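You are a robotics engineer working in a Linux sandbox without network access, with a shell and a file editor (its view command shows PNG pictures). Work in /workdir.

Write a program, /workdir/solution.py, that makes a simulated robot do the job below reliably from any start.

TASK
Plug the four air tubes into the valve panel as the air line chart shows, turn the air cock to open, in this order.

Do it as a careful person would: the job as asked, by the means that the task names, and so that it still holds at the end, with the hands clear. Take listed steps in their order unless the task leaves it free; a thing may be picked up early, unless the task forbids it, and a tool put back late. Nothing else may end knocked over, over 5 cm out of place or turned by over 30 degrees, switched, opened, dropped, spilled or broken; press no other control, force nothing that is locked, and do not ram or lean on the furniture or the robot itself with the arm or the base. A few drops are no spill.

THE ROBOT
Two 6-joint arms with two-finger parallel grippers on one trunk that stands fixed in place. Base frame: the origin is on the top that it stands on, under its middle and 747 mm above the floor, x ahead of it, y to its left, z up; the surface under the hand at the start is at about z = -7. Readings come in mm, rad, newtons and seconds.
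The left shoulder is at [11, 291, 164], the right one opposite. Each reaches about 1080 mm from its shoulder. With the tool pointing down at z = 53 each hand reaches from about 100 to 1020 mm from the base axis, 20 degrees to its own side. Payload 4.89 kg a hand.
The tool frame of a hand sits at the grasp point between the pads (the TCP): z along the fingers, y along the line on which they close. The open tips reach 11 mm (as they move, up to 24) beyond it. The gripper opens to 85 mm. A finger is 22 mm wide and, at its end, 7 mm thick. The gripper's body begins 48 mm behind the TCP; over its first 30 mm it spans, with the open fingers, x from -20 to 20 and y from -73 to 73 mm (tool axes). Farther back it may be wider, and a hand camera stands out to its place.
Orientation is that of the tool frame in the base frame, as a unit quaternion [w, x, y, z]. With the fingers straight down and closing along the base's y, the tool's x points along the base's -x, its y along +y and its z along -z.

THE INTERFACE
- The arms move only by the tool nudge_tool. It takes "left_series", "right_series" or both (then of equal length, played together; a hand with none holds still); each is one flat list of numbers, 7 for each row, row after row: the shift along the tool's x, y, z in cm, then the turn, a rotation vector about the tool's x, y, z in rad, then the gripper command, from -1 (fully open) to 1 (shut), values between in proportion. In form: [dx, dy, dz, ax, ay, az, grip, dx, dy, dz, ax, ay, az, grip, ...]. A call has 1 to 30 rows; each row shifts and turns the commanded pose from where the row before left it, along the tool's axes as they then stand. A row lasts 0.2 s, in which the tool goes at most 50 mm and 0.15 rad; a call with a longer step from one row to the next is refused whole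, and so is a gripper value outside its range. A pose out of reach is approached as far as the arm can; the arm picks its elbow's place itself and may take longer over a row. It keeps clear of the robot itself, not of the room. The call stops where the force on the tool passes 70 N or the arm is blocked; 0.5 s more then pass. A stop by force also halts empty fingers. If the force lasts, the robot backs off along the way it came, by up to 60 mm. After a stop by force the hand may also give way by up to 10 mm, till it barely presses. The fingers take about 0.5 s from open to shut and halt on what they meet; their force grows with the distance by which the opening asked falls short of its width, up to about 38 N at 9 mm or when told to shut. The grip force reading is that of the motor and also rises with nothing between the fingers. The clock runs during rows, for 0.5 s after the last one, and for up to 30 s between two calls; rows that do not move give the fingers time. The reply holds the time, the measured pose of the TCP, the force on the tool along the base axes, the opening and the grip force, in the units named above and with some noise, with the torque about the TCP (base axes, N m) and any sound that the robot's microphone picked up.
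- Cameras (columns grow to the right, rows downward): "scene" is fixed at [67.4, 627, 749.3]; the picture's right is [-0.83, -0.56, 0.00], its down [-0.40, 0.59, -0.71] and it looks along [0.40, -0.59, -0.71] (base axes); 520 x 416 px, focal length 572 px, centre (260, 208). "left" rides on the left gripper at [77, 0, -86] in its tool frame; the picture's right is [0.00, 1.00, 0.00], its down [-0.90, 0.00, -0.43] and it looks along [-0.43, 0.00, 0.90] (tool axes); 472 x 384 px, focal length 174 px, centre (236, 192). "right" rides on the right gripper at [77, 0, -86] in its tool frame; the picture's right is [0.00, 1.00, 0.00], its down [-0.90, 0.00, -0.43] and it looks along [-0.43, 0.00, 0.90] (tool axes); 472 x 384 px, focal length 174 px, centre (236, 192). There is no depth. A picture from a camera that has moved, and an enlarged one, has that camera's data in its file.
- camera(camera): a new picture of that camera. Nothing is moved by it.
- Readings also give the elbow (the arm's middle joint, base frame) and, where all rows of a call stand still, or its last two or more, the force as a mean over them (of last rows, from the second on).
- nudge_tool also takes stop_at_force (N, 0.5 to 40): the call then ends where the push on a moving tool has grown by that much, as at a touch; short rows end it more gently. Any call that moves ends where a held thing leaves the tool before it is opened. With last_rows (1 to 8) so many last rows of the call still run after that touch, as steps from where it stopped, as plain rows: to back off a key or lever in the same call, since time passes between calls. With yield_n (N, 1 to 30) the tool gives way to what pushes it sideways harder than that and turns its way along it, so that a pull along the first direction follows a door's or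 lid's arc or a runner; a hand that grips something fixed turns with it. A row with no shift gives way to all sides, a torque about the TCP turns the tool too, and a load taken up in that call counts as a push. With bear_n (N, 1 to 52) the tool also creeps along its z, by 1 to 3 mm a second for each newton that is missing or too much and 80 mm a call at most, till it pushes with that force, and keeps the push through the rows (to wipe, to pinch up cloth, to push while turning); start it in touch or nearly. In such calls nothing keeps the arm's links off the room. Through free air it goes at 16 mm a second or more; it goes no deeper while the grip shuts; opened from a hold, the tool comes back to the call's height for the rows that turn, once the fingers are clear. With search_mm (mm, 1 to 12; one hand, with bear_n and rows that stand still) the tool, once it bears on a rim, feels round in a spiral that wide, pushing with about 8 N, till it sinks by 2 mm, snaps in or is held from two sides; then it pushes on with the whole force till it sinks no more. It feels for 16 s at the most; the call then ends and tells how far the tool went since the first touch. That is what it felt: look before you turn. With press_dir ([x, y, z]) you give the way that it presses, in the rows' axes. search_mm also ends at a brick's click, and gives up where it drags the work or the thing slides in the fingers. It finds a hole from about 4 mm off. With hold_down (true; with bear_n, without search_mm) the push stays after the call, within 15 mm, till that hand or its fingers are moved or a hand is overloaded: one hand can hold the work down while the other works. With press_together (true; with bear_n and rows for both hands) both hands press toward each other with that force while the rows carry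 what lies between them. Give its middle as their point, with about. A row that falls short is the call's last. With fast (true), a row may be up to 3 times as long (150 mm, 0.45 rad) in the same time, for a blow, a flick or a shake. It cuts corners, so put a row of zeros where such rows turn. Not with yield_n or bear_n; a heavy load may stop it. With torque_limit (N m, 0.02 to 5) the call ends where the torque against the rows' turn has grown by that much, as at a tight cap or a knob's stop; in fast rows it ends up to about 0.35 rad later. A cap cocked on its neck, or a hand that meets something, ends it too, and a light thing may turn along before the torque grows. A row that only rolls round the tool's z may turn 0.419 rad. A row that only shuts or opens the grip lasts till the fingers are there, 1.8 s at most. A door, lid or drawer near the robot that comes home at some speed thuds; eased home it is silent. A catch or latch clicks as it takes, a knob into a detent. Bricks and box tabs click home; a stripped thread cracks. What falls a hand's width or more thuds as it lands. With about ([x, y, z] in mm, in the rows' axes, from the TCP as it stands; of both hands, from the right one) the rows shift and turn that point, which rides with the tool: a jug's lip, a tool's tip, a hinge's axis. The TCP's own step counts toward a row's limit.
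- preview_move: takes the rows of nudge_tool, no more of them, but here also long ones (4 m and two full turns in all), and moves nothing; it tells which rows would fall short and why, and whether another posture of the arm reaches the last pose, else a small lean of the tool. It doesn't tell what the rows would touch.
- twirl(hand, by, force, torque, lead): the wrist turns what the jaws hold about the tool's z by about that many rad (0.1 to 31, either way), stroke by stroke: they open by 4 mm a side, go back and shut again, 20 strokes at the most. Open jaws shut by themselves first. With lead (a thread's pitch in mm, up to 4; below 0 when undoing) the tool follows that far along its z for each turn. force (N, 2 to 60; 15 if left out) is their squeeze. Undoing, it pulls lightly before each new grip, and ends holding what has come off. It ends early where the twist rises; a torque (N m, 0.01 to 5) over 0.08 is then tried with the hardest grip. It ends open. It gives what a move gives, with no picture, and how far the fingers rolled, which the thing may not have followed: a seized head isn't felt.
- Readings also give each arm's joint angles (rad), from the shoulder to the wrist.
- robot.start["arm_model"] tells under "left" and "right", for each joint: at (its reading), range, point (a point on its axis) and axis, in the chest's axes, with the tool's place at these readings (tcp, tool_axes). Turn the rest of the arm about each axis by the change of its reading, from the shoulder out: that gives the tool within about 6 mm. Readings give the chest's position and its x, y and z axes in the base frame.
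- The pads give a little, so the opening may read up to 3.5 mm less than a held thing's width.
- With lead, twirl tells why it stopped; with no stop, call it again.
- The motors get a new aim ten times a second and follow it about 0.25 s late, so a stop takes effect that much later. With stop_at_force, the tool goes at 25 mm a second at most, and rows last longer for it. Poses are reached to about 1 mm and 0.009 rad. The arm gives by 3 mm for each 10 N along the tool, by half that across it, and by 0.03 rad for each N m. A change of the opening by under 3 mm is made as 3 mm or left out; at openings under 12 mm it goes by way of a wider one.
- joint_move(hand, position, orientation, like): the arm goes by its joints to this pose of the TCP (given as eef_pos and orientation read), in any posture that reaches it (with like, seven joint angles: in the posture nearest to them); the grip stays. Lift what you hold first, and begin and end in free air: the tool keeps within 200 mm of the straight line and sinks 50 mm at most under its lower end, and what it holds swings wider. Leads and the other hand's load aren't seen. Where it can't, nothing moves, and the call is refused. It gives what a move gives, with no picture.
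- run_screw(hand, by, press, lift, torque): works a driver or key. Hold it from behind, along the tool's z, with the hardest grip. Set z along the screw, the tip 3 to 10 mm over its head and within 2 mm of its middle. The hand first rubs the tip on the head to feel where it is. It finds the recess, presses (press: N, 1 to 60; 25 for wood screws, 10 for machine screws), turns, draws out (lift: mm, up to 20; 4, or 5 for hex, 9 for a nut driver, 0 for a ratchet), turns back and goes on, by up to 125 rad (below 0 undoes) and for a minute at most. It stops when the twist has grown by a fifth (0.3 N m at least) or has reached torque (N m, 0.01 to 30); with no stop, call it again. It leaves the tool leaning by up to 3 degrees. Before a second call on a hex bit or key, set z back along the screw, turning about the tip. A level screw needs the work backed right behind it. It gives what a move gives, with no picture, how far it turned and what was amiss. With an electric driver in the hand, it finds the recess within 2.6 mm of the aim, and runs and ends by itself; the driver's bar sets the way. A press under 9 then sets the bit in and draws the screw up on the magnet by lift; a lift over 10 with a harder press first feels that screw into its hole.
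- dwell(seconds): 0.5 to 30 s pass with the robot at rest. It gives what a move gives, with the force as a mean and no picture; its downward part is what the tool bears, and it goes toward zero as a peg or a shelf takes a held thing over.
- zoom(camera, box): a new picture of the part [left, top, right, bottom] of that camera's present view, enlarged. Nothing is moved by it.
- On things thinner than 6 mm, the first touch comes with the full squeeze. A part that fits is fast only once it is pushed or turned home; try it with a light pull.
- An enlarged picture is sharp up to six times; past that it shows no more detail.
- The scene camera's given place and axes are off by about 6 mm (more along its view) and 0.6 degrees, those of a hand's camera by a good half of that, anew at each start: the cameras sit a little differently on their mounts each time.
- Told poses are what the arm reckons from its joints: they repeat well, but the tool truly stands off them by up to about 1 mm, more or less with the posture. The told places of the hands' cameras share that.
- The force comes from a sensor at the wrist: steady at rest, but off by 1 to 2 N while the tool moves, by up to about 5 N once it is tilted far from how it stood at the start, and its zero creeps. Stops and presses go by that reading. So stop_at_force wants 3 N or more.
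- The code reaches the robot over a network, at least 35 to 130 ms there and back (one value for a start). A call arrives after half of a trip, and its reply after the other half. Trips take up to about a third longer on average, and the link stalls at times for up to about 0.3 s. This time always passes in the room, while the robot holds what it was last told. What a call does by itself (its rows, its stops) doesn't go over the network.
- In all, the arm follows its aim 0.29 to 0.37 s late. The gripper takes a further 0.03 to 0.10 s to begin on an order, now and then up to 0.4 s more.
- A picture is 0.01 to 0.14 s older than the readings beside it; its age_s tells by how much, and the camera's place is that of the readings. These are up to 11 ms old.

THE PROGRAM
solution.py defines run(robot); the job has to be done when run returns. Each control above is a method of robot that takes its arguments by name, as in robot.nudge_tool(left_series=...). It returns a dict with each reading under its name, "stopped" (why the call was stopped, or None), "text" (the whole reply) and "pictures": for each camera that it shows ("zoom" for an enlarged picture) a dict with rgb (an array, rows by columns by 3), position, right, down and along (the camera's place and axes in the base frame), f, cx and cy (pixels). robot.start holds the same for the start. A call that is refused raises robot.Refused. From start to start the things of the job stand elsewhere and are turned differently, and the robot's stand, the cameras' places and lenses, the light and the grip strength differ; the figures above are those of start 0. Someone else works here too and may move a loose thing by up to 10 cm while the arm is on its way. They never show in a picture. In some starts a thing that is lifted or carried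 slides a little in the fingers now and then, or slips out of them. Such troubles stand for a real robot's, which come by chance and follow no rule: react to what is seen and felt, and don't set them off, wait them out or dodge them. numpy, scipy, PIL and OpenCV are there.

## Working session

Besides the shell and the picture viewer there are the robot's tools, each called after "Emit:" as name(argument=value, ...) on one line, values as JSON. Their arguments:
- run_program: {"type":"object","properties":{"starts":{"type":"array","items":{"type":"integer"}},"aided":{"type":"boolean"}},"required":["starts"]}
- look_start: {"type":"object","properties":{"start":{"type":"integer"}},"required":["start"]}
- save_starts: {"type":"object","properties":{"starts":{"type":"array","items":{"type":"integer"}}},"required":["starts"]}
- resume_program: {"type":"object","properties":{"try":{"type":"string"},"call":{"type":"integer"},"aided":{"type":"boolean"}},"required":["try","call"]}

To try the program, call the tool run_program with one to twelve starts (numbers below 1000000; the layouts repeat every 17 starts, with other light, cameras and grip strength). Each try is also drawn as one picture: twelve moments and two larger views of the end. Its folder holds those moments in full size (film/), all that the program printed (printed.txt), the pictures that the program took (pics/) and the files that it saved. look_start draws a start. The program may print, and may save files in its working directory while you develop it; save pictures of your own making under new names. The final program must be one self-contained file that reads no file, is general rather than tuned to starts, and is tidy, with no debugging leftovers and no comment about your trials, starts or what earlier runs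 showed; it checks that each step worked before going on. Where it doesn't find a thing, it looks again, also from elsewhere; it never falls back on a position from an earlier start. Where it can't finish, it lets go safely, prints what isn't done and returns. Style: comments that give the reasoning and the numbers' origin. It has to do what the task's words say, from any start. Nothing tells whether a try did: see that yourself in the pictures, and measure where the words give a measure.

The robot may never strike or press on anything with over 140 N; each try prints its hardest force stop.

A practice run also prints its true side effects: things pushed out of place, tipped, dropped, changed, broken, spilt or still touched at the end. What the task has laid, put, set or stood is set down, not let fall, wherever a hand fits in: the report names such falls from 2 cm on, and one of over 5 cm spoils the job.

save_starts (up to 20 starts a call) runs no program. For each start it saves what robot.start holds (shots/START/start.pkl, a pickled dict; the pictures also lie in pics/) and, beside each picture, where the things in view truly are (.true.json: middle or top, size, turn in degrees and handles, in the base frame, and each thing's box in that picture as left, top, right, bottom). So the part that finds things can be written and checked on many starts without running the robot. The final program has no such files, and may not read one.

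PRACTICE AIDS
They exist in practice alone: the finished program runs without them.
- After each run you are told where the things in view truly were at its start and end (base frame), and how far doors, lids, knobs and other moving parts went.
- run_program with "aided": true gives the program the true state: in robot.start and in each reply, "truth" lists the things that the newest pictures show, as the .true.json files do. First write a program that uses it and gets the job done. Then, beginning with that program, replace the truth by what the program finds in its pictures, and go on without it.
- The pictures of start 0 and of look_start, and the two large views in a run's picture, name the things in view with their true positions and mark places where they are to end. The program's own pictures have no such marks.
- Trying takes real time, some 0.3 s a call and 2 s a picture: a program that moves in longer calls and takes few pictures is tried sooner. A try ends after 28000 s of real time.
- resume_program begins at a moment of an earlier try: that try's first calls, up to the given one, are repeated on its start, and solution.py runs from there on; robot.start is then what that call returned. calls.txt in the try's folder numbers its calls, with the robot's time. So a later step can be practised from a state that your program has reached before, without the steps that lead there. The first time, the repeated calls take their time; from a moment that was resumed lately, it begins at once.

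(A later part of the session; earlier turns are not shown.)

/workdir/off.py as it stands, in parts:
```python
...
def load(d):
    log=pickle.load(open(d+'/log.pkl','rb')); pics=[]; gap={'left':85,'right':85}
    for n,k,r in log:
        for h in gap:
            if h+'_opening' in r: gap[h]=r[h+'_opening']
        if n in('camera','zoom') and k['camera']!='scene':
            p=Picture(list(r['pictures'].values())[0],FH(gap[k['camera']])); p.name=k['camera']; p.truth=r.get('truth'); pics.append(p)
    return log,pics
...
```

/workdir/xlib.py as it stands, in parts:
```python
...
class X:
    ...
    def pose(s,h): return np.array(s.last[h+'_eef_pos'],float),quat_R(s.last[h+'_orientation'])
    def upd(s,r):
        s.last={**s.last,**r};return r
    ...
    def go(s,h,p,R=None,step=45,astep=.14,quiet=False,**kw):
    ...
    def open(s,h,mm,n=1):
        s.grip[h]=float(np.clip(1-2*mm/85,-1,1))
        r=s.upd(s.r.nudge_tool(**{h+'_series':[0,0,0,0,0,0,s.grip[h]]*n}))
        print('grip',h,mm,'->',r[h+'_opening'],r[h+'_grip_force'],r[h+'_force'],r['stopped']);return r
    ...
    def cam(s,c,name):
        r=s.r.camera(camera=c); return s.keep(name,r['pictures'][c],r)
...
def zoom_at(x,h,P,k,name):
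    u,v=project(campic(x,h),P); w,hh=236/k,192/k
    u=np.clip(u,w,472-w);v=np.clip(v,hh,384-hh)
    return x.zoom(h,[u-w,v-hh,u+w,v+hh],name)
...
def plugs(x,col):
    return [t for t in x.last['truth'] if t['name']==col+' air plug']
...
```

```bash
cd /workdir && cat src/p3_panel.py src/p6_job.py src/dev_log.py off.py e5.py mo.py
```

```text
# --------------------------------------------------------------------------- finding the panel

def ramp(x, zero, one):
    return np.clip((x - zero) / (one - zero), 0, 1)


def hue_and_saturation(rgb):
    hsv = cv2.cvtColor(cv2.GaussianBlur(rgb.astype(np.float32) / 255, (0, 0), 0.6), cv2.COLOR_RGB2HSV)
    return hsv[..., 0], hsv[..., 1], hsv[..., 2]


def plate_orange(rgb):
    hue, saturation, value = hue_and_saturation(rgb)
    return ramp(np.abs(wrap(hue - 15)), 18, 12) * ramp(saturation, 0.5, 0.62) * ramp(value, 0.12, 0.2)


def find_plate(picture, table):
    """The panel, to some mm, by matching its orange plate with the grey parts left out."""
    step, z = 3.0, table + 6
    orange = (2 * plate_orange(picture.rgb) - 0.6) * picture.unhidden()
    grid = level_grid(np.array([picture.at[0], picture.at[1], z]), 420, 600, step)
    seen = picture.sample(orange.astype(np.float32), grid)
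    around = level_grid(np.zeros(3), 270, 390, step)
    best = (0.0, None)
    for yaw in np.arange(-45, 45.1, 1.5):   # its labels face the robot
        q = around @ turn(UP, yaw)
        inside = [box_distance(q[..., :2], *np.array(b, float)[:, :2])
                  for b in (Panel.PLATE, Panel.BLOCK, *Panel.CYLINDERS)]
        model = np.where((inside[0] < 0) & (np.min(inside[1:], 0) > 0), 1.0, -1.0 * (inside[0] < 15))
        match = cv2.matchTemplate(seen, model.astype(np.float32), cv2.TM_CCORR) / np.abs(model).sum()
        i, j = np.unravel_index(match.argmax(), match.shape)
        if match[i, j] > best[0]:
            best = (match[i, j], Panel(grid[i, j] - around[0, 0] + (Panel.MOUTH_HEIGHT - 6) * UP, yaw))
    return best[1] if best[0] > 0.3 else None


def find_ring(picture, near, reach, scale):
    """The pixel at the middle of the port's bright rim within `reach` mm of `near`, or None."""
    step, radius = 0.25, Panel.RING_RADIUS * scale
    grid = level_grid(near, reach + 8, reach + 8, step)
    # In the logarithm of brightness the rim stands out as much in shade as in light.
    patch = picture.sample(np.log(picture.rgb.astype(np.float32).mean(2) + 25), grid, np.nan)
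    angles = np.linspace(0, 2 * np.pi, 24, endpoint=False)
    spokes = np.stack([np.cos(angles), np.sin(angles)], -1) / step
    n = int(8 / step)

    def around(r):
        return np.array([patch[n + i:len(patch) - n + i, n + j:len(patch) - n + j]
                         for i, j in np.round(r * spokes).astype(int)])

    rim = around(radius)
    # The collet outside the rim is always dark; the bore inside may catch the light.
    ridge = np.minimum(rim - around(radius + 1.5), rim - around(radius - 1.3) + 0.1)
    score = np.nan_to_num(np.sort(np.nan_to_num(ridge, nan=-1), 0)[3:12].mean(0))
    if score.max() < 0.12:
        return None
    middle = np.array(np.unravel_index(score.argmax(), score.shape), float) + n
    radii = radius + np.linspace(-0.9, 0.9, 19)
    for _ in range(3):
        profile = ndimage.map_coordinates(np.nan_to_num(patch), (middle + radii[:, None, None] * spokes).T, order=1)
        weight = np.maximum(profile - 0.5 * (profile.max(1) + profile[:, [0, -1]].max(1))[:, None], 0) + 1e-6
        off = (weight * radii).sum(1) / weight.sum(1)
        middle += 2 * ((off - off.mean())[:, None] * spokes).mean(0)
    return picture.project(grid[0, 0] + step * np.array([*middle, 0]))


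def fit_panel(panel, sightings, hands):
    """Fit the panel, each of its ports and both cameras' mounts to rings seen from many
    sides, as (picture, port name, pixel).  Gives the panel and the misses in mm."""
    sigma = np.array([3.5] * 3 + [0.35] * 3)    # how far a camera is said to sit off its mount

    def unpack(x):
        return Panel(x[:3], x[3], x[4] / 100, x[17:].reshape(-1, 2)), x[5:17].reshape(2, 6)

    def misses(x):
        trial, mounts = unpack(x)
        for picture in {s[0] for s in sightings}:
            picture.remount(mounts[hands.index(picture.hand)])
        return np.array([(picture.project(trial.ports[name]) - pixel)
                         * np.linalg.norm(trial.ports[name] - picture.at) / picture.f
                         for picture, name, pixel in sightings])

    def residuals(x):
        # Told poses are good to about 0.4 mm; the height is held loosely until two views fix it;
        # the ports keep to their rows but may be spaced otherwise along them.
        return np.concatenate([misses(x).ravel() / 0.4, (x[5:17].reshape(2, 6) / sigma).ravel(),
                               [(x[2] - panel.origin[2]) / 10, (x[4] - 100) / 6],
                               (x[17:].reshape(-1, 2) / [1.0, 3.0]).ravel()])

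    start = np.concatenate([panel.origin, [panel.yaw, 100 * panel.scale], *(h.mount for h in hands), np.zeros(16)])
    x = least_squares(residuals, start, loss="soft_l1", f_scale=2.0).x
    fitted, mounts = unpack(x)
    for hand, mount in zip(hands, mounts):
        hand.mount = mount
    return fitted, np.linalg.norm(misses(x), axis=1)


# --------------------------------------------------------------------------- the job

class Job:
    def __init__(self, robot):
        self.robot, self.room, self.readings = robot, Room(), dict(robot.start)
        self.hands = [Hand(name, robot, self.readings, self.room) for name in ("left", "right")]
        self.hands[0].other, self.hands[1].other = self.hands[::-1]

    def take_turn(self, hand):
        """Make way for this hand."""
        hand.other.park()
        return hand

    def rise(self):
        """Straight up from wherever the hands start, over all that stands on the table, then to rest."""
        for hand in self.hands:
            pose = hand.pose
            hand.reach(Pose(np.array([*pose.p[:2], hand.rest.p[2]]), pose.R), hand.rest, within=10)

    def find_panel(self):
        for hand, eye in ((self.hands[0], (260, 30, 470)), (self.hands[1], (260, -60, 520)),
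                          (self.hands[0], (330, 200, 560))):
            self.take_turn(hand)
            eye = np.array(eye, float)
            if hand.go_to_first(hand.eye_pose(eye, eye * [1, 1, 0], yaw, 0) for yaw in (0, 20, -20)):
                self.room.panel = find_plate(hand.snap(), self.room.table)
                if self.room.panel:
                    return
        raise Setback("the valve panel was not found")

    def sight_ports(self, hand, names, yaw, lean, sightings, reach):
        """Look at these ports between the open fingers, the sight leaning toward the camera's side."""
        panel = self.room.panel
        target = np.mean([panel.ports[name] for name in names], 0)
        poses = []
        for distance, swing, part in itertools.product((190, 220), (0, 20, -20, 40, -40), (1, 0.5)):
            bearing_ = panel.yaw + yaw + swing
            sight = np.cos(np.radians(part * lean)) * UP - np.sin(np.radians(part * lean)) * level(bearing_)
            poses.append(hand.eye_pose(target + distance * sight, target, bearing_, 22))
        if not hand.go_to_first(poses):
            return
        picture = hand.snap(target, 80)
        for name in names:
            pixel = find_ring(picture, panel.ports[name], reach, panel.scale)
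            if pixel is not None:
                sightings.append((picture, name, pixel))

    def measure_ports(self):
        """Place the ports to a fraction of a mm.  A camera sits some mm off its told place, so
        each hand looks from several sides, which tells its mount apart from the ports' places."""
        sightings = []
        for hand, cylinder in zip(self.hands, ("AB", "CD")):
            self.take_turn(hand)
            views = [("1234", 50, 0), ("1234", -20, -18), ("1234", -95, 15), (cylinder, -130, 10), ("1234", -170, 35)]
            for i, (names, yaw, lean) in enumerate(views):
                self.sight_ports(hand, names, hand.side * yaw, lean, sightings, 14 if i < 2 else 8)
                if sightings:
                    self.room.panel, miss = fit_panel(self.room.panel, sightings, self.hands)
                    print(hand.name, names, len(sightings), self.room.panel.origin.round(1), round(self.room.panel.yaw, 2), round(self.room.panel.scale, 4), hand.mount.round(2), miss.max().round(2), miss.mean().round(2))
        self.room.table = self.room.panel.origin[2] - Panel.MOUTH_HEIGHT * self.room.panel.scale


# ---- development only: log every call and reply
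import pickle as _pk, time as _time, traceback as _tb
class Logged:
    def __init__(s, robot):
        s._r = robot; s.start = robot.start; s.Refused = robot.Refused; s.log = [('start', {}, robot.start)]; s.t0 = _time.time(); s.truth = robot.start.get('truth')
    def __getattr__(s, name):
        f = getattr(s._r, name)
        def call(**k):
            r = f(**k); s.log.append((name, k, r))
            if r.get('truth') is not None: s.truth = r['truth']
            return r
        return call
    def save(s):
        _pk.dump(s.log, open('log.pkl', 'wb')); print('real time', round(_time.time() - s.t0), 'cpu', round(_time.process_time()))
import glob,pickle,sys,json
for f in sorted(glob.glob('src/p[0-9]_*.py')): exec(compile(open(f).read(),f,'exec'))
class FH:
    def __init__(s,gap=85,mount=None): s.gap=gap; s.mount=np.zeros(6) if mount is None else np.array(mount)
def load(d):
    log=pickle.load(open(d+'/log.pkl','rb')); pics=[]; gap={'left':85,'right':85}
    for n,k,r in log:
        for h in gap:
            if h+'_opening' in r: gap[h]=r[h+'_opening']
        if n in('camera','zoom') and k['camera']!='scene':
            p=Picture(list(r['pictures'].values())[0],FH(gap[k['camera']])); p.name=k['camera']; p.truth=r.get('truth'); pics.append(p)
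    return log,pics
def truth0(s):
    T={}
    for f in glob.glob(f'shots/{s%17}/pics/*.true.json'):
        for t in json.load(open(f))['things']: T[(t['name'],tuple(t['centre']))]=t
    return list(T.values())
def run(robot):
    robot=Logged(robot)
    try:
        job=Job(robot); job.rise(); job.find_panel(); P=job.room.panel; print('plate',P.origin.round(1),P.yaw)
        h=job.hands[0]
        T=P.place((330,0,40))
        for a in (110,-110):
            eye=P.place((60,a,400))
            print(h.go_to_first(h.eye_pose(eye,T,P.yaw+y,5) for y in (0,20,-20))); h.snap(T,300)
            T2=P.place((170,a*1.3,-50)); h.snap(T2,170)
        ch=[t for r in robot.log for t in r[2].get('truth',[]) if t['name']=='air line chart'][0]
        yaw=ch['yaw']+90; job.room.chart=Chart(np.array([*ch['centre'][:2],ch['foot_top_z'][0]])-level(np.array(yaw))*ch['size'][1]/2,yaw,ch['size'][0])
        job.measure_ports()
        print('cock',job.room.panel.place(Panel.COCK).round(1),'table',job.room.table,ch['foot_top_z'][0],[t['pivot'] for r in robot.log for t in r[2].get('truth',[]) if t['name']=='air cock'][0])
        P=job.room.panel; print({k:(P.local(v)*P.scale)[:2].round(1).tolist() for k,v in P.ports.items()})
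        h=job.hands[1]
        pl={(t['name'],tuple(t['centre'])) for r in robot.log for t in r[2].get('truth',[]) if 'plug' in t['name']}
        for col in('blue','yellow','red','green'):
            c=np.array(min((p for n,p in pl if n.startswith(col)),key=lambda p:p[1]))
            for dx in (-50,30):
                if h.go_to_first(h.eye_pose(c+[dx,0,d],c,y,12) for d in (180,230,280) for y in (90,60,120,30)): h.snap(c,45)
    finally: robot.save()
import sys,cv2,numpy as np
# mo.py out cols scale files...
out,cols,sc=sys.argv[1],int(sys.argv[2]),float(sys.argv[3]); fs=sys.argv[4:]
W,H=int(472*sc),int(384*sc); ims=[]
for f in fs:
    i=cv2.imread(f); k=min(W/i.shape[1],H/i.shape[0]); i=cv2.resize(i,(int(i.shape[1]*k),int(i.shape[0]*k)),interpolation=cv2.INTER_CUBIC if k>1 else cv2.INTER_AREA)
    c=np.zeros((H,W,3),np.uint8); c[:i.shape[0],:i.shape[1]]=i
    cv2.putText(c,f.split('/')[-1][:-4],(4,14),0,.45,(255,0,255),1); ims.append(c)
while len(ims)%cols: ims.append(ims[0]*0)
cv2.imwrite(out,np.vstack([np.hstack(ims[i:i+cols]) for i in range(0,len(ims),cols)]))
```

```bash
cd /workdir && ls runs runs/008_start1 runs/008_start1/pics | head -100; cat t_chart.py t_col.py; cat e3.py e4.py; nproc; python -c "
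import json
print(json.dumps(json.load(open('shots/1/pics/000_scene.true.json')),indent=0)[:3000])"
```

```text
runs:
002_start1
003_start0
004_start0
005_start0
006_start0
007_start11
008_start1
008_start11
008_start13
008_start3
008_start6
008_start9

runs/008_start1:
calls.txt
film
film.png
log.pkl
pics
printed.txt
solution.py

runs/008_start1/pics:
000_left.json
000_left.png
000_right.json
000_right.png
000_scene.json
000_scene.png
005_left.json
005_left.png
007_zoom.json
007_zoom.png
008_zoom.json
008_zoom.png
011_zoom.json
011_zoom.png
012_zoom.json
012_zoom.png
014_zoom.json
014_zoom.png
017_zoom.json
017_zoom.png
019_zoom.json
019_zoom.png
022_zoom.json
022_zoom.png
024_zoom.json
024_zoom.png
028_zoom.json
028_zoom.png
031_zoom.json
031_zoom.png
033_zoom.json
033_zoom.png
036_zoom.json
036_zoom.png
038_zoom.json
038_zoom.png
041_zoom.json
041_zoom.png
043_zoom.json
043_zoom.png
045_zoom.json
045_zoom.png
048_zoom.json
048_zoom.png
050_zoom.json
050_zoom.png
052_zoom.json
052_zoom.png
055_zoom.json
055_zoom.png
057_zoom.json
057_zoom.png
from off import *
outs=[]
for s in (11,13):
    log,pics=load(f'runs/008_start{s}'); ch=[t for t in truth0(s) if 'chart' in t['name']][0]
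    yaw=np.array(ch['yaw']+90); W=ch['size'][0]; C=Chart(np.array([*ch['centre'][:2],ch['foot_top_z'][0]])-level(yaw)*ch['size'][1]/2,yaw,W)
    best=[]
    U,V=np.meshgrid(np.linspace(.55,-.55,881),np.linspace(1.05,-.05,551))
    for r in [.35]:
        C.RIDGE=r; a,b=[p.sample(p.rgb.astype(np.float32),C.on_face(U,V))[90:290,40:400].ravel() for p in(pics[1],pics[3])]
        best.append((np.corrcoef(a,b)[0,1],r))
    print(s,max(best)); C.RIDGE=.365
    outs.append(np.vstack([p.sample(p.rgb,C.on_face(U,V)) for p in(pics[3],)]))
cv2.imwrite('v/a.png',np.hstack(outs)[:,:,::-1])
for im in outs:
    h,s,v=hue_and_saturation(im); m=cv2.morphologyEx((s>.5).astype(np.uint8),cv2.MORPH_OPEN,cv2.getStructuringElement(cv2.MORPH_ELLIPSE,(19,19)))
    n,l,st,c=cv2.connectedComponentsWithStats(m)
    print([(round(.55-x/800,3),round(1.05-y/500,3),a) for (x,y),a in sorted(zip(c.tolist(),st[:,4].tolist())) if 300<a<2500])
from off import *
for s in range(17):
    S=pickle.load(open(f'shots/{s}/start.pkl','rb')); T=truth0(s); line=f'{s:2d}'
    for cam in('left','right'):
        p=Picture(S['pictures'][cam],FH()); h,sa,v=hue_and_saturation(p.rgb); un=p.unhidden()
        for col in('blue','green','yellow','red'):
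            best=None
            for t in T:
                if t['name']==col+' air plug':
                    u,w=np.round(p.project(np.array(t['centre']))).astype(int)
                    if 4<u<468 and 4<w<380 and un[w,u]:
                        k=sa[w-3:w+4,u-3:u+4]; i,j=np.unravel_index(k.argmax(),k.shape); c=(sa[w-3+i,u-3+j],wrap(h[w-3+i,u-3+j]))
                        best=max(best or c,c)
            line+=f' {col[0]}{best[1]:4.0f}/{best[0]:.2f}' if best else ' '*11
        m=(plate_orange(p.rgb)>.9)&(un>0)
        line+=f' P{np.median(h[m]):3.0f}/{np.median(sa[m]):.2f}' if m.sum()>300 else ' '*10
        m=(sa<.55)&(v>.3)&(un>0); m[150:]=0
        line+=f' T{np.median(h[m]):3.0f}/{np.median(sa[m]):.2f}/{np.percentile(sa[m],90):.2f} |'
    print(line)
def topview(x,h,T,yaw,d,name,k=3,tilt=25.5):
    R=Rz(yaw)@DOWN@Ry(tilt); a=R@[-.43,0,.9028]
    x.go(h,np.array(T)-a*d-R@[77,0,-86],R); zoom_at(x,h,T,k,name)
def run(robot):
    x=X(robot)
    M=np.array([245,55,45.])
    x.go('left',[350,100,250],DOWN)
    topview(x,'left',M,0,190,'d1',3)
    topview(x,'left',M,-60,190,'d2',3)
    topview(x,'left',M,-120,190,'d3',3)
    topview(x,'left',M,-170,190,'d4',3)
    topview(x,'left',M,-170,190,'d5',3,tilt=45)
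    R=Rz(-170)@DOWN@Ry(45)
    x.go('left',M+[25,0,70],R); x.cam('left','d6'); zoom_at(x,'left',M,4,'d7'); zoom_at(x,'left',M+[0,130,0],4,'d8');zoom_at(x,'left',M+[0,-140,0],4,'d9')
    x.go('left',M+[25,0,170],R)
    topview(x,'left',M+[0,140,0],-90,190,'e1',3)
    topview(x,'left',M+[0,140,0],0,190,'e2',3)
    topview(x,'left',M+[0,-140,0],0,190,'e3',3)
    topview(x,'left',M+[0,-140,0],-90,190,'e4',3)
    topview(x,'left',[270,-228,37],-90,190,'e5',3)
    topview(x,'left',[270,-228,37],-90,190,'e6',3,tilt=55)
    x.go('left',[350,100,250],DOWN)
    x.go('left',[300,100,300],DOWN@Ry(50)); x.cam('left','e7')
def run(robot):
    x=X(robot)
    x.go('left',[350,100,250],DOWN)
    n=np.array([-.13,.99,0]);n/=np.linalg.norm(n); dn=np.array([0,0,-1.])
    R=frame(n+dn,n-dn)
    P=np.array([392,307,-1.])
    x.go('left',P+[0,0,150],att(-82,0))
    x.go('left',P+[0,0,150],R)
    x.open('left',35)
    x.go('left',P+[0,0,35]-n*13,R)
    r=x.go('left',P+[0,0,10]-n*13,R,step=2,stop_at_force=5)
    p,_=x.pose('left'); x.go('left',p+[0,0,1.5],R)
    p,R=x.pose('left'); tip=R.T@(P+n*19.5-p); print('tip',tip)
    x.open('left',0)
    x.go('left',P+[0,-50,130],R)
    R2=att(-135,-45)
    x.go('left',[330,130,150],R2)
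    port=np.array([235.4,99.8,44.3])
    x.go('left',port+[0,0,40]-R2@tip,R2)
    x.go('left',port+[0,0,5]-R2@tip,R2)
    x.cam('left','f1');zoom_at(x,'left',port+[0,0,15],6,'f2')
    x.go('right',[330,-200,250],DOWN); 
    x.go('right',[300,-100,200],att(-60,0)); 
    x.cam('right','f3');zoom_at(x,'right',port+[0,0,15],6,'f4')
    nose=R2.T@dn
    for i in range(22):
        r=x.upd(robot.nudge_tool(left_series=[*(nose*.1),0,0,0,1]+[0,0,0,0,0,0,1]*2)); brief(r)
        if r['left_force'][2]>45: break
    zoom_at(x,'left',port+[0,0,15],6,'f5');zoom_at(x,'right',port+[0,0,15],6,'f6')
    x.cam('scene','f7'); x.cam('right','f8')
    print(plugs(x,'blue'))
2
{
"time_s": 0.0,
"things": [
{
"name": "blue air tube",
"centre": [
383.0,
-87.0,
2.0
],
"corners": [
[
374.0,
94.0,
5.0
],
[
374.0,
94.0,
5.0
],
[
373.0,
-268.0,
5.0
],
[
373.0,
-268.0,
5.0
]
],
"top_z": 5.0,
"box": [
245,
181,
329,
285
]
},
{
"name": "blue air plug",
"centre": [
372.0,
114.0,
5.0
],
"size": [
14.0,
14.0,
40.0
],
"yaw": -174.0,
"tilt": 90,
"foot_top_z": [
-3.0,
12.0
],
"box": [
235,
284,
249,
303
]
},
{
"name": "blue air plug",
"centre": [
371.0,
-288.0,
5.0
],
"size": [
14.0,
14.0,
40.0
],
"yaw": -6.0,
"tilt": 90,
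"foot_top_z": [
-3.0,
12.0
],
"box": [
326,
172,
338,
184
]
},
{
"name": "yellow air tube",
"centre": [
339.0,
-10.0,
2.0
],
"corners": [
[
356.0,
170.0,
5.0
],
[
356.0,
170.0,
5.0
],
[
299.0,
-184.0,
5.0
],
[
299.0,
-184.0,
5.0
]
],
"top_z": 5.0,
"box": [
232,
211,
348,
319
]
},
{
"name": "yellow air plug",
"centre": [
357.0,
190.0,
5.0
],
"size": [
14.0,
14.0,
40.0
],
"yaw": -1.0,
"tilt": 90,
"foot_top_z": [
-3.0,
12.0
],
"box": [
218,
317,
236,
337
]
},
{
"name": "yellow air plug",
"centre": [
298.0,
-204.0,
5.0
],
"size": [
14.0,
14.0,
40.0
],
"yaw": 176.0,
"tilt": 90,
"foot_top_z": [
-3.0,
12.0
],
"box": [
345,
201,
356,
215
]
},
{
"name": "red air tube",
"centre": [
397.0,
-65.0,
4.0
],
"corners": [
[
455.0,
107.0,
4.0
],
[
334.0,
-236.0,
5.0
],
[
334.0,
-236.0,
5.0
],
[
455.0,
107.0,
4.0
]
],
"top_z": 7.0,
"box": [
202,
193,
341,
276
]
},
{
"name": "red air plug",
"centre": [
463.0,
126.0,
5.0
],
"size": [
14.0,
14.0,
40.0
],
"yaw": -20.0,
"tilt": 91,
"foot_top_z": [
-5.0,
15.0
],
"box": [
181,
272,
203,
286
]
},
{
"name": "red air plug",
"centre": [
327.0,
-254.0,
5.0
],
"size": [
14.0,
14.0,
40.0
],
"yaw": 159.0,
"tilt": 90,
"foot_top_z": [
-5.0,
14.0
],
"box": [
338,
186,
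353,
197
]
},
{
"name": "green air tube",
"centre": [
550.0,
16.0,
2.0
],
"corners": [
[
574.0,
194.0,
4.0
],
[
574.0,
194.0,
4.0
],
[
494.0,
-156.0,
5.0
],
[
494.0,
-156.0,
5.0
]
],
"top_z": 5.0,
"box": [
113,
191,
254,
282
]
},
{
"name": "green air plug",
"centre": [
569.0,
214.0,
5.0
],
"size": [
14.0,
14.0,
40.0
],
"yaw": -177.0,
"tilt": 91,
"foot_top_z": [
-3.0,
13.0
],
"box": [
101,
281,
117,
300
]
},
{
"name": "green air plug",
"centre": [
485.0,
-174.0,
5.0
],
"size": [
14.0,
14.0,
40.0
],
"yaw": -26.0,
"tilt": 90,
"foot_top_z": [
-3.0,
12.0
],
"box": [
252,
185,
270,
195
]
},
{
"name": "air cock",
"centre": [
201.0,
-233.0,
44.0
],
"handles": [
[
187.0,
-230.0,
44.0
]
],
"moves": "turns",
"axis": [
0.0,
0.0,
1.0
],
"pivot": [
230.0,
-240.0,
44.0
],
"now": 0.0,
"shut_open": [
0.0,
90.0
],
"box": [
388,
187,
423,
208
]
},
{
"name": "air line chart",
"centre": [
641.0,
-72.0,
132.0
],
"size": [
424.0,
195.0,
268.0
],
"yaw": -105.0,
"tilt": 0,
"foot_top_z": [
-2.0,
266.0
],
"box": [
37,
37,
275,
267
]
}
]
}
```

```bash
cd /workdir && ls runs/008_start1/pics | head -5 && python mo.py v/a.png 4 1 $(ls runs/008_start1/pics/*.png | sed -n 4,8p) $(ls runs/008_start3/pics/*.png | sed -n 4,8p) $(ls runs/008_start11/pics/*.png | sed -n 4,8p)
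```

```text
000_left.json
000_left.png
000_right.json
000_right.png
000_scene.json
```

View /workdir/v/a.png

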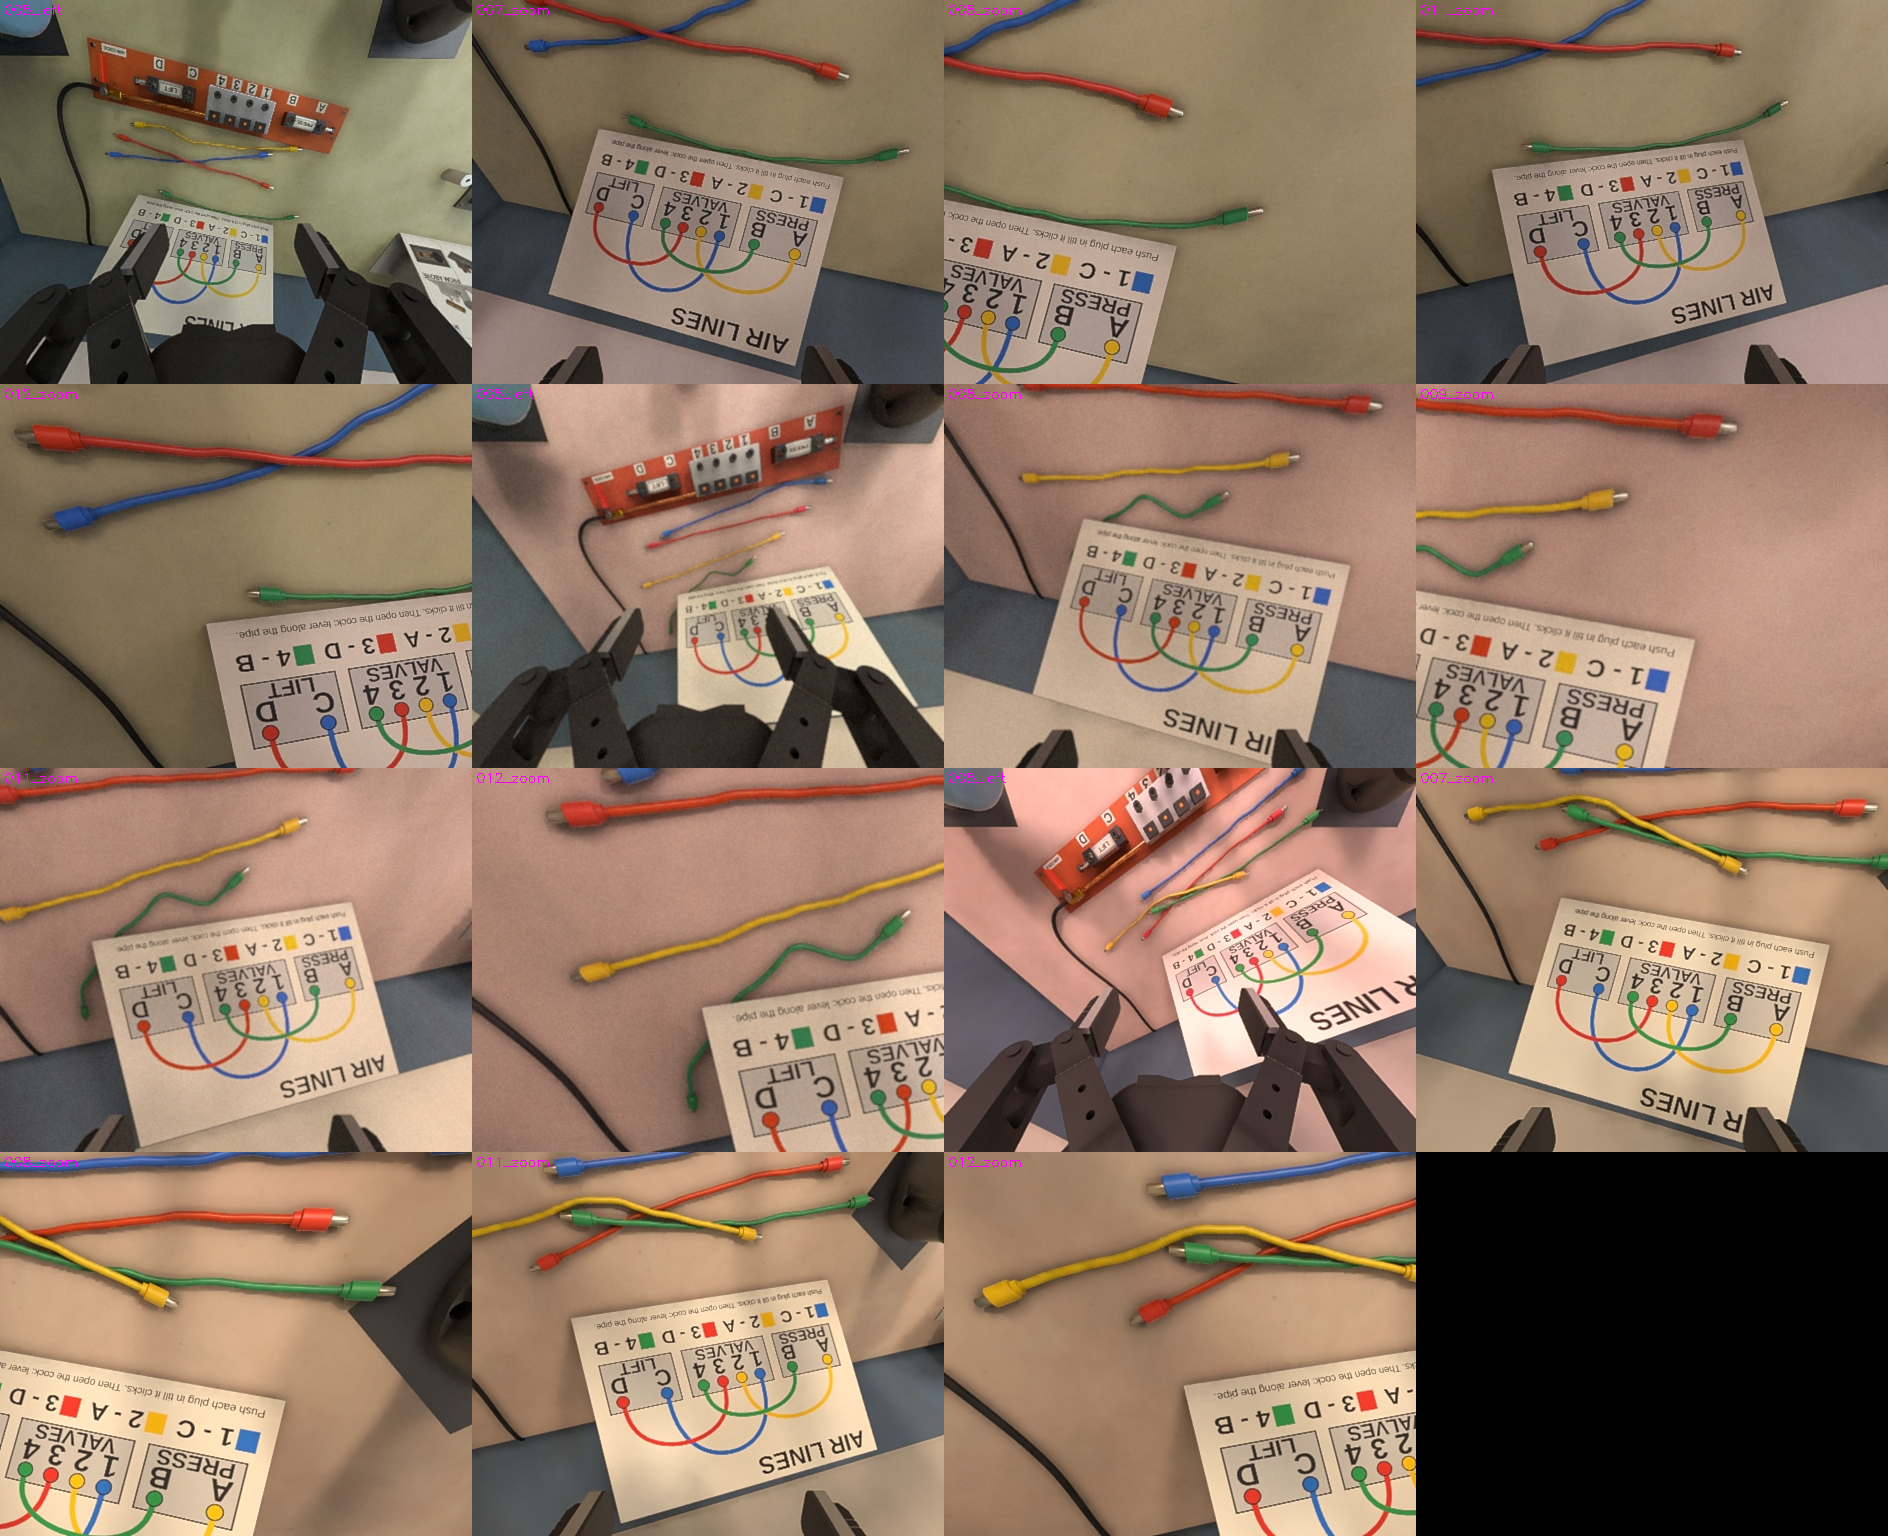

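```bash
cd /workdir && cut -c1-150 runs/006_start0/calls.txt | head -32; cat xlib.py
```

```text
1 1.5 s nudge_tool
2 4.4 s nudge_tool
3 6.3 s nudge_tool
4 7.6 s nudge_tool
5 8.9 s nudge_tool
6 11.8 s nudge_tool
7 12.7 s nudge_tool
8 13.8 s nudge_tool
9 15.2 s nudge_tool
10 18.6 s nudge_tool
11 19.8 s nudge_tool
12 20.7 s nudge_tool
13 20.8 s camera
14 20.9 s zoom
15 22.8 s nudge_tool
16 25.1 s nudge_tool
17 25.2 s camera
18 25.4 s zoom
19 26.7 s nudge_tool
20 28.0 s nudge_tool
21 29.3 s nudge_tool
22 30.6 s nudge_tool
23 31.9 s nudge_tool
24 33.2 s nudge_tool
25 34.5 s nudge_tool
26 35.9 s nudge_tool
27 37.2 s nudge_tool
28 38.5 s nudge_tool
29 39.8 s nudge_tool
30 41.1 s nudge_tool
31 42.4 s nudge_tool
32 43.7 s nudge_tool
import numpy as np, pickle, os, cv2
from scipy.spatial.transform import Rotation as Rot
def quat_R(q): return Rot.from_quat([q[1],q[2],q[3],q[0]]).as_matrix()
def R_quat(R):
    q=Rot.from_matrix(R).as_quat(); return [float(q[3]),float(q[0]),float(q[1]),float(q[2])]
DOWN=np.diag([-1.,1,-1])
def Rz(a): return Rot.from_euler('z',a,degrees=True).as_matrix()
def Ry(a): return Rot.from_euler('y',a,degrees=True).as_matrix()
def Rx(a): return Rot.from_euler('x',a,degrees=True).as_matrix()
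def frame(z,x):
    z=np.array(z,float);z/=np.linalg.norm(z);x=np.array(x,float);x-=z*(x@z);x/=np.linalg.norm(x)
    return np.column_stack([x,np.cross(z,x),z])
class X:
    def __init__(s,robot):
        s.r=robot;s.last=robot.start;s.grip={h:1-2*min(85,robot.start[h+'_opening'])/85 for h in('left','right')};s.n=0
    def pose(s,h): return np.array(s.last[h+'_eef_pos'],float),quat_R(s.last[h+'_orientation'])
    def upd(s,r):
        s.last={**s.last,**r};return r
    def rows(s,h,p,R,step=45,astep=.14,start=None):
        p0,R0=start or s.pose(h)
        rv=Rot.from_matrix(R0.T@R).as_rotvec()
        n=max(1,int(np.ceil(max(np.linalg.norm(p-p0)/step,np.linalg.norm(rv)/astep))))
        out=[]
        for i in range(n):
            Ri=R0@Rot.from_rotvec(rv*i/n).as_matrix()
            out.append([*(Ri.T@(p-p0)/n/10),*(rv/n),s.grip[h]])
        return out
    def go(s,h,p,R=None,step=45,astep=.14,quiet=False,**kw):
        p=np.array(p,float); R=s.pose(h)[1] if R is None else R
        rows=s.rows(h,p,R,step,astep)
        for i in range(0,len(rows),30):
            r=s.upd(s.r.nudge_tool(**{h+'_series':[float(v) for row in rows[i:i+30] for v in row]},**kw))
            if r['stopped']: print('STOP',r['stopped']);break
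        q,Q=s.pose(h)
        if not quiet: print(f"t={r['time_s']} go",h,np.round(p,1),'err',np.round(q-p,1),round(np.degrees(Rot.from_matrix(Q.T@R).magnitude()),1),'F',r.get(h+'_force'),'J',r.get(h+'_joint angles'))
        return r
    def open(s,h,mm,n=1):
        s.grip[h]=float(np.clip(1-2*mm/85,-1,1))
        r=s.upd(s.r.nudge_tool(**{h+'_series':[0,0,0,0,0,0,s.grip[h]]*n}))
        print('grip',h,mm,'->',r[h+'_opening'],r[h+'_grip_force'],r[h+'_force'],r['stopped']);return r
    def keep(s,name,pic,r):
        d=dict(pic); d['reply']={k:v for k,v in r.items() if k!='pictures'}
        pickle.dump(d,open(name+'.pkl','wb')); cv2.imwrite(name+'.png',pic['rgb'][:,:,::-1]); return pic
    def cam(s,c,name):
        r=s.r.camera(camera=c); return s.keep(name,r['pictures'][c],r)
    def zoom(s,c,box,name):
        r=s.r.zoom(camera=c,box=[int(b) for b in box]); return s.keep(name,r['pictures']['zoom'],r)
def project(pic,P):
    d=np.asarray(P,float)-pic['position']; z=d@pic['along']
    return np.stack([pic['cx']+pic['f']*(d@pic['right'])/z,pic['cy']+pic['f']*(d@pic['down'])/z],-1)
def campic(x,h):
    p,R=x.pose(h)
    return dict(position=p+R@[77,0,-86],right=R@[0,1,0],down=R@[-.9028,0,-.43],along=R@[-.43,0,.9028],f=174.5,cx=236,cy=192)
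def zoom_at(x,h,P,k,name):
    u,v=project(campic(x,h),P); w,hh=236/k,192/k
    u=np.clip(u,w,472-w);v=np.clip(v,hh,384-hh)
    return x.zoom(h,[u-w,v-hh,u+w,v+hh],name)
def look(x,h,C,T,xdir):
    # camera at C looking at T
    a=np.array(T,float)-C;a/=np.linalg.norm(a)
    up=np.array(xdir,float);up-=a*(up@a);up/=np.linalg.norm(up)
    z=.9028*a+.43*up; xx=.9028*up-.43*a
    R=frame(z,xx); return x.go(h,np.array(C)-R@[77,0,-86],R)
def att(psi,tau): return Rz(psi)@DOWN@Ry(tau)
def plugs(x,col):
    return [t for t in x.last['truth'] if t['name']==col+' air plug']
def tube(x,col):
    return [t for t in x.last['truth'] if t['name']==col+' air tube']
def brief(r,h='left'):
    print('  ',r['time_s'],r[h+'_eef_pos'],'F',r[h+'_force'],'T',r[h+'_torque'],'op',r[h+'_opening'],'|',r['stopped'],'|',[l for l in r['text'].split('\n') if not l.startswith(('left_','right_','chest','time_s','left joints','right joints'))])
```

```bash
cd /workdir && cat > e6.py <<'E'
def show(r,h='left'):
    print('  ',r['time_s'],r[h+'_eef_pos'],'F',r[h+'_force'],'op',r[h+'_opening'],'|',r['stopped'],'|',[l for l in r['text'].split('\n') if not l.startswith(('left_','right_','chest','time_s'))], [k for k in r if not k.startswith(('left','right','chest'))])
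def run(robot):
    x=X(robot); x.grip['left']=1
    p,R=x.pose('left'); print(p)
    x.go('left',p+[2.5,-2.5,0],R)
    nose=R.T@[0,0,-1.]
    r=x.upd(robot.nudge_tool(left_series=[0,0,0,0,0,0,1]*3,bear_n=48,search_mm=6,press_dir=[float(v) for v in nose])); show(r)
    print(plugs(x,'blue'))
    zoom_at(x,'left',np.array([235.4,99.8,60]),6,'g1'); print(plugs(x,'blue'))
    r=x.upd(robot.dwell(seconds=.5)); show(r)
    p,R=x.pose('left')
    r=x.go('left',p+[0,0,5],R,step=1,stop_at_force=4); show(r)
    x.open('left',21); p,R=x.pose('left')
    r=x.go('left',p-60*R[:,2],R,step=15); show(r)
    x.cam('left','g2'); x.cam('right','g3');x.cam('scene','g4'); print(plugs(x,'blue'))
E
cat xlib.py e6.py > solution.py
```

```text
(no output)
```

Emit:
resume_program(try="006_start0", call=18, aided=true)

```text
start 0: the program ran to its end; ended at 38 s after 10 calls; force stops 0; side effects: none; picture: runs/009_start0/film.png
truly, at the start (base frame, mm): blue air tube middle [402.0, 107.0, -2.0]; blue air plug middle [392.0, 307.0, -1.0], turned 7.0 degrees; blue air plug middle [370.0, -90.0, 0.0], turned -177.0 degrees; yellow air tube middle [404.0, -102.0, -3.0]; yellow air plug middle [399.0, 96.0, -1.0], turned -147.0 degrees; yellow air plug middle [457.0, -292.0, -1.0], turned 18.0 degrees; red air tube middle [457.0, 65.0, -3.0]; red air plug middle [491.0, 262.0, -1.0], turned 162.0 degrees; red air plug middle [458.0, -134.0, -1.0], turned -6.0 degrees; green air tube middle [492.0, -2.0, -3.0]; green air plug middle [490.0, 199.0, -1.0], turned 175.0 degrees; green air plug middle [498.0, -202.0, -1.0], turned -8.0 degrees; air cock middle [263.0, -228.0, 37.0], turned to 0.0 degrees (shut 0.0, open 90.0); air line chart middle [630.0, 104.0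, 118.0], turned -95.0 degrees
truly, at the end (base frame, mm): blue air tube middle [292.0, -21.0, 92.0]; blue air plug middle [236.0, 99.0, 51.0], turned -128.0 degrees; blue air plug middle [362.0, -175.0, 4.0], turned 6.0 degrees; yellow air tube middle [404.0, -102.0, -3.0]; yellow air plug middle [399.0, 96.0, -1.0], turned -164.0 degrees; yellow air plug middle [457.0, -292.0, -1.0], turned 19.0 degrees; red air tube middle [457.0, 65.0, -3.0]; red air plug middle [458.0, -134.0, -1.0], turned -6.0 degrees; green air tube middle [492.0, -2.0, -3.0]; green air plug middle [490.0, 199.0, -1.0], turned 175.0 degrees; green air plug middle [498.0, -202.0, -1.0], turned -8.0 degrees; air cock middle [263.0, -228.0, 37.0], turned to 0.0 degrees (shut 0.0, open 90.0); air line chart middle [630.0, 104.0, 118.0], turned -95.0 degrees
truly, parts that move: air cock turns from 0 (shut) to 90 (open) degrees: 0 at the start, 0 to 0 on the way, 0 at the end
5.585]", 'the left tool went since the first touch: [0.2, 2.3, -15.2]', 'heard: snap', 'stopped in row 3 (left hand): it sank and bears again, or is held from two sides; the commanded pose is now the measured one'] ['stopped', 'text', 'time_s', 'the left tool went since the first touch', 'heard', 'stopped in row 3 (left hand)', 'truth', 'pictures']
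[{'name': 'blue air plug', 'centre': [236.0, 99.0, 51.0], 'size': [13.0, 13.0, 39.0], 'yaw': -128.0, 'tilt': 2, 'foot_top_z': [32.0, 71.0]}, {'name': 'blue air plug', 'centre': [362.0, -175.0, 4.0], 'size': [13.0, 13.0, 39.0], 'yaw': 6.0, 'tilt': 59, 'foot_top_z': [-13.0, 22.0]}]
[{'name': 'blue air plug', 'centre': [236.0, 99.0, 51.0], 'size': [13.0, 13.0, 39.0], 'yaw': -128.0, 'tilt': 2, 'foot_top_z': [32.0, 71.0]}, {'name': 'blue air plug', 'centre': [362.0, -175.0, 4.0], 'size': [13.0, 13.0, 39.0], 'yaw': 6.0, 'tilt': 59, 'foot_top_z': [-13.0, 22.0]}]
   32.5 [250.8, 112.9, 60.0] F [0.8, 1.4, -0.4] op 13.3 | None | [] ['stopped', 'text', 'time_s', 'truth', 'pictures']
STOP stopped in row 3 (left hand): the force on the tool changed by as much as was asked; the commanded pose now lies on the row's line, as far along as the tool got
t=33.7 go left [250.8 112.9  65. ] err [ 0.  0. -5.] 0.1 F [0.3, 0.7, -1.2] J [0.11, 0.101, 0.0, 2.416, 1.805, 0.902, -2.529]
   33.7 [250.8, 112.9, 60.0] F [0.3, 0.7, -1.2] op 13.3 | stopped in row 3 (left hand): the force on the tool changed by as much as was asked; the commanded pose now lies on the row's line, as far along as the tool got | ["left joints allow a turn about the tool's z of: [0.524, -5.585]", "stopped in row 3 (left hand): the force on the tool changed by as much as was asked; the commanded pose now lies on the row's line, as far along as the tool got"] ['stopped', 'text', 'time_s', 'stopped in row 3 (left hand)', 'truth', 'pictures']
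grip left 21 -> 21.2 0.1 [0.3, 1.0, -0.7] None
t=37.1 go left [285.5 146.5  95.6] err [ 0.8 -0.2  0.5] 0.2 F [0.7, 1.1, -0.9] J [0.01, 0.047, 0.0, 2.316, 1.599, 0.969, -2.62]
   37.1 [286.3, 146.3, 96.1] F [0.7, 1.1, -0.9] op 21.2 | None | ["left joints allow a turn about the tool's z of: [0.349, -5.585]"] ['stopped', 'text', 'time_s', 'truth', 'pictures']
[{'name': 'blue air plug', 'centre': [236.0, 99.0, 51.0], 'size': [13.0, 13.0, 39.0], 'yaw': -128.0, 'tilt': 2, 'foot_top_z': [32.0, 71.0]}, {'name': 'blue air plug', 'centre': [362.0, -175.0, 4.0], 'size': [13.0, 13.0, 39.0], 'yaw': 6.0, 'tilt': 59, 'foot_top_z': [-13.0, 22.0]}]
```

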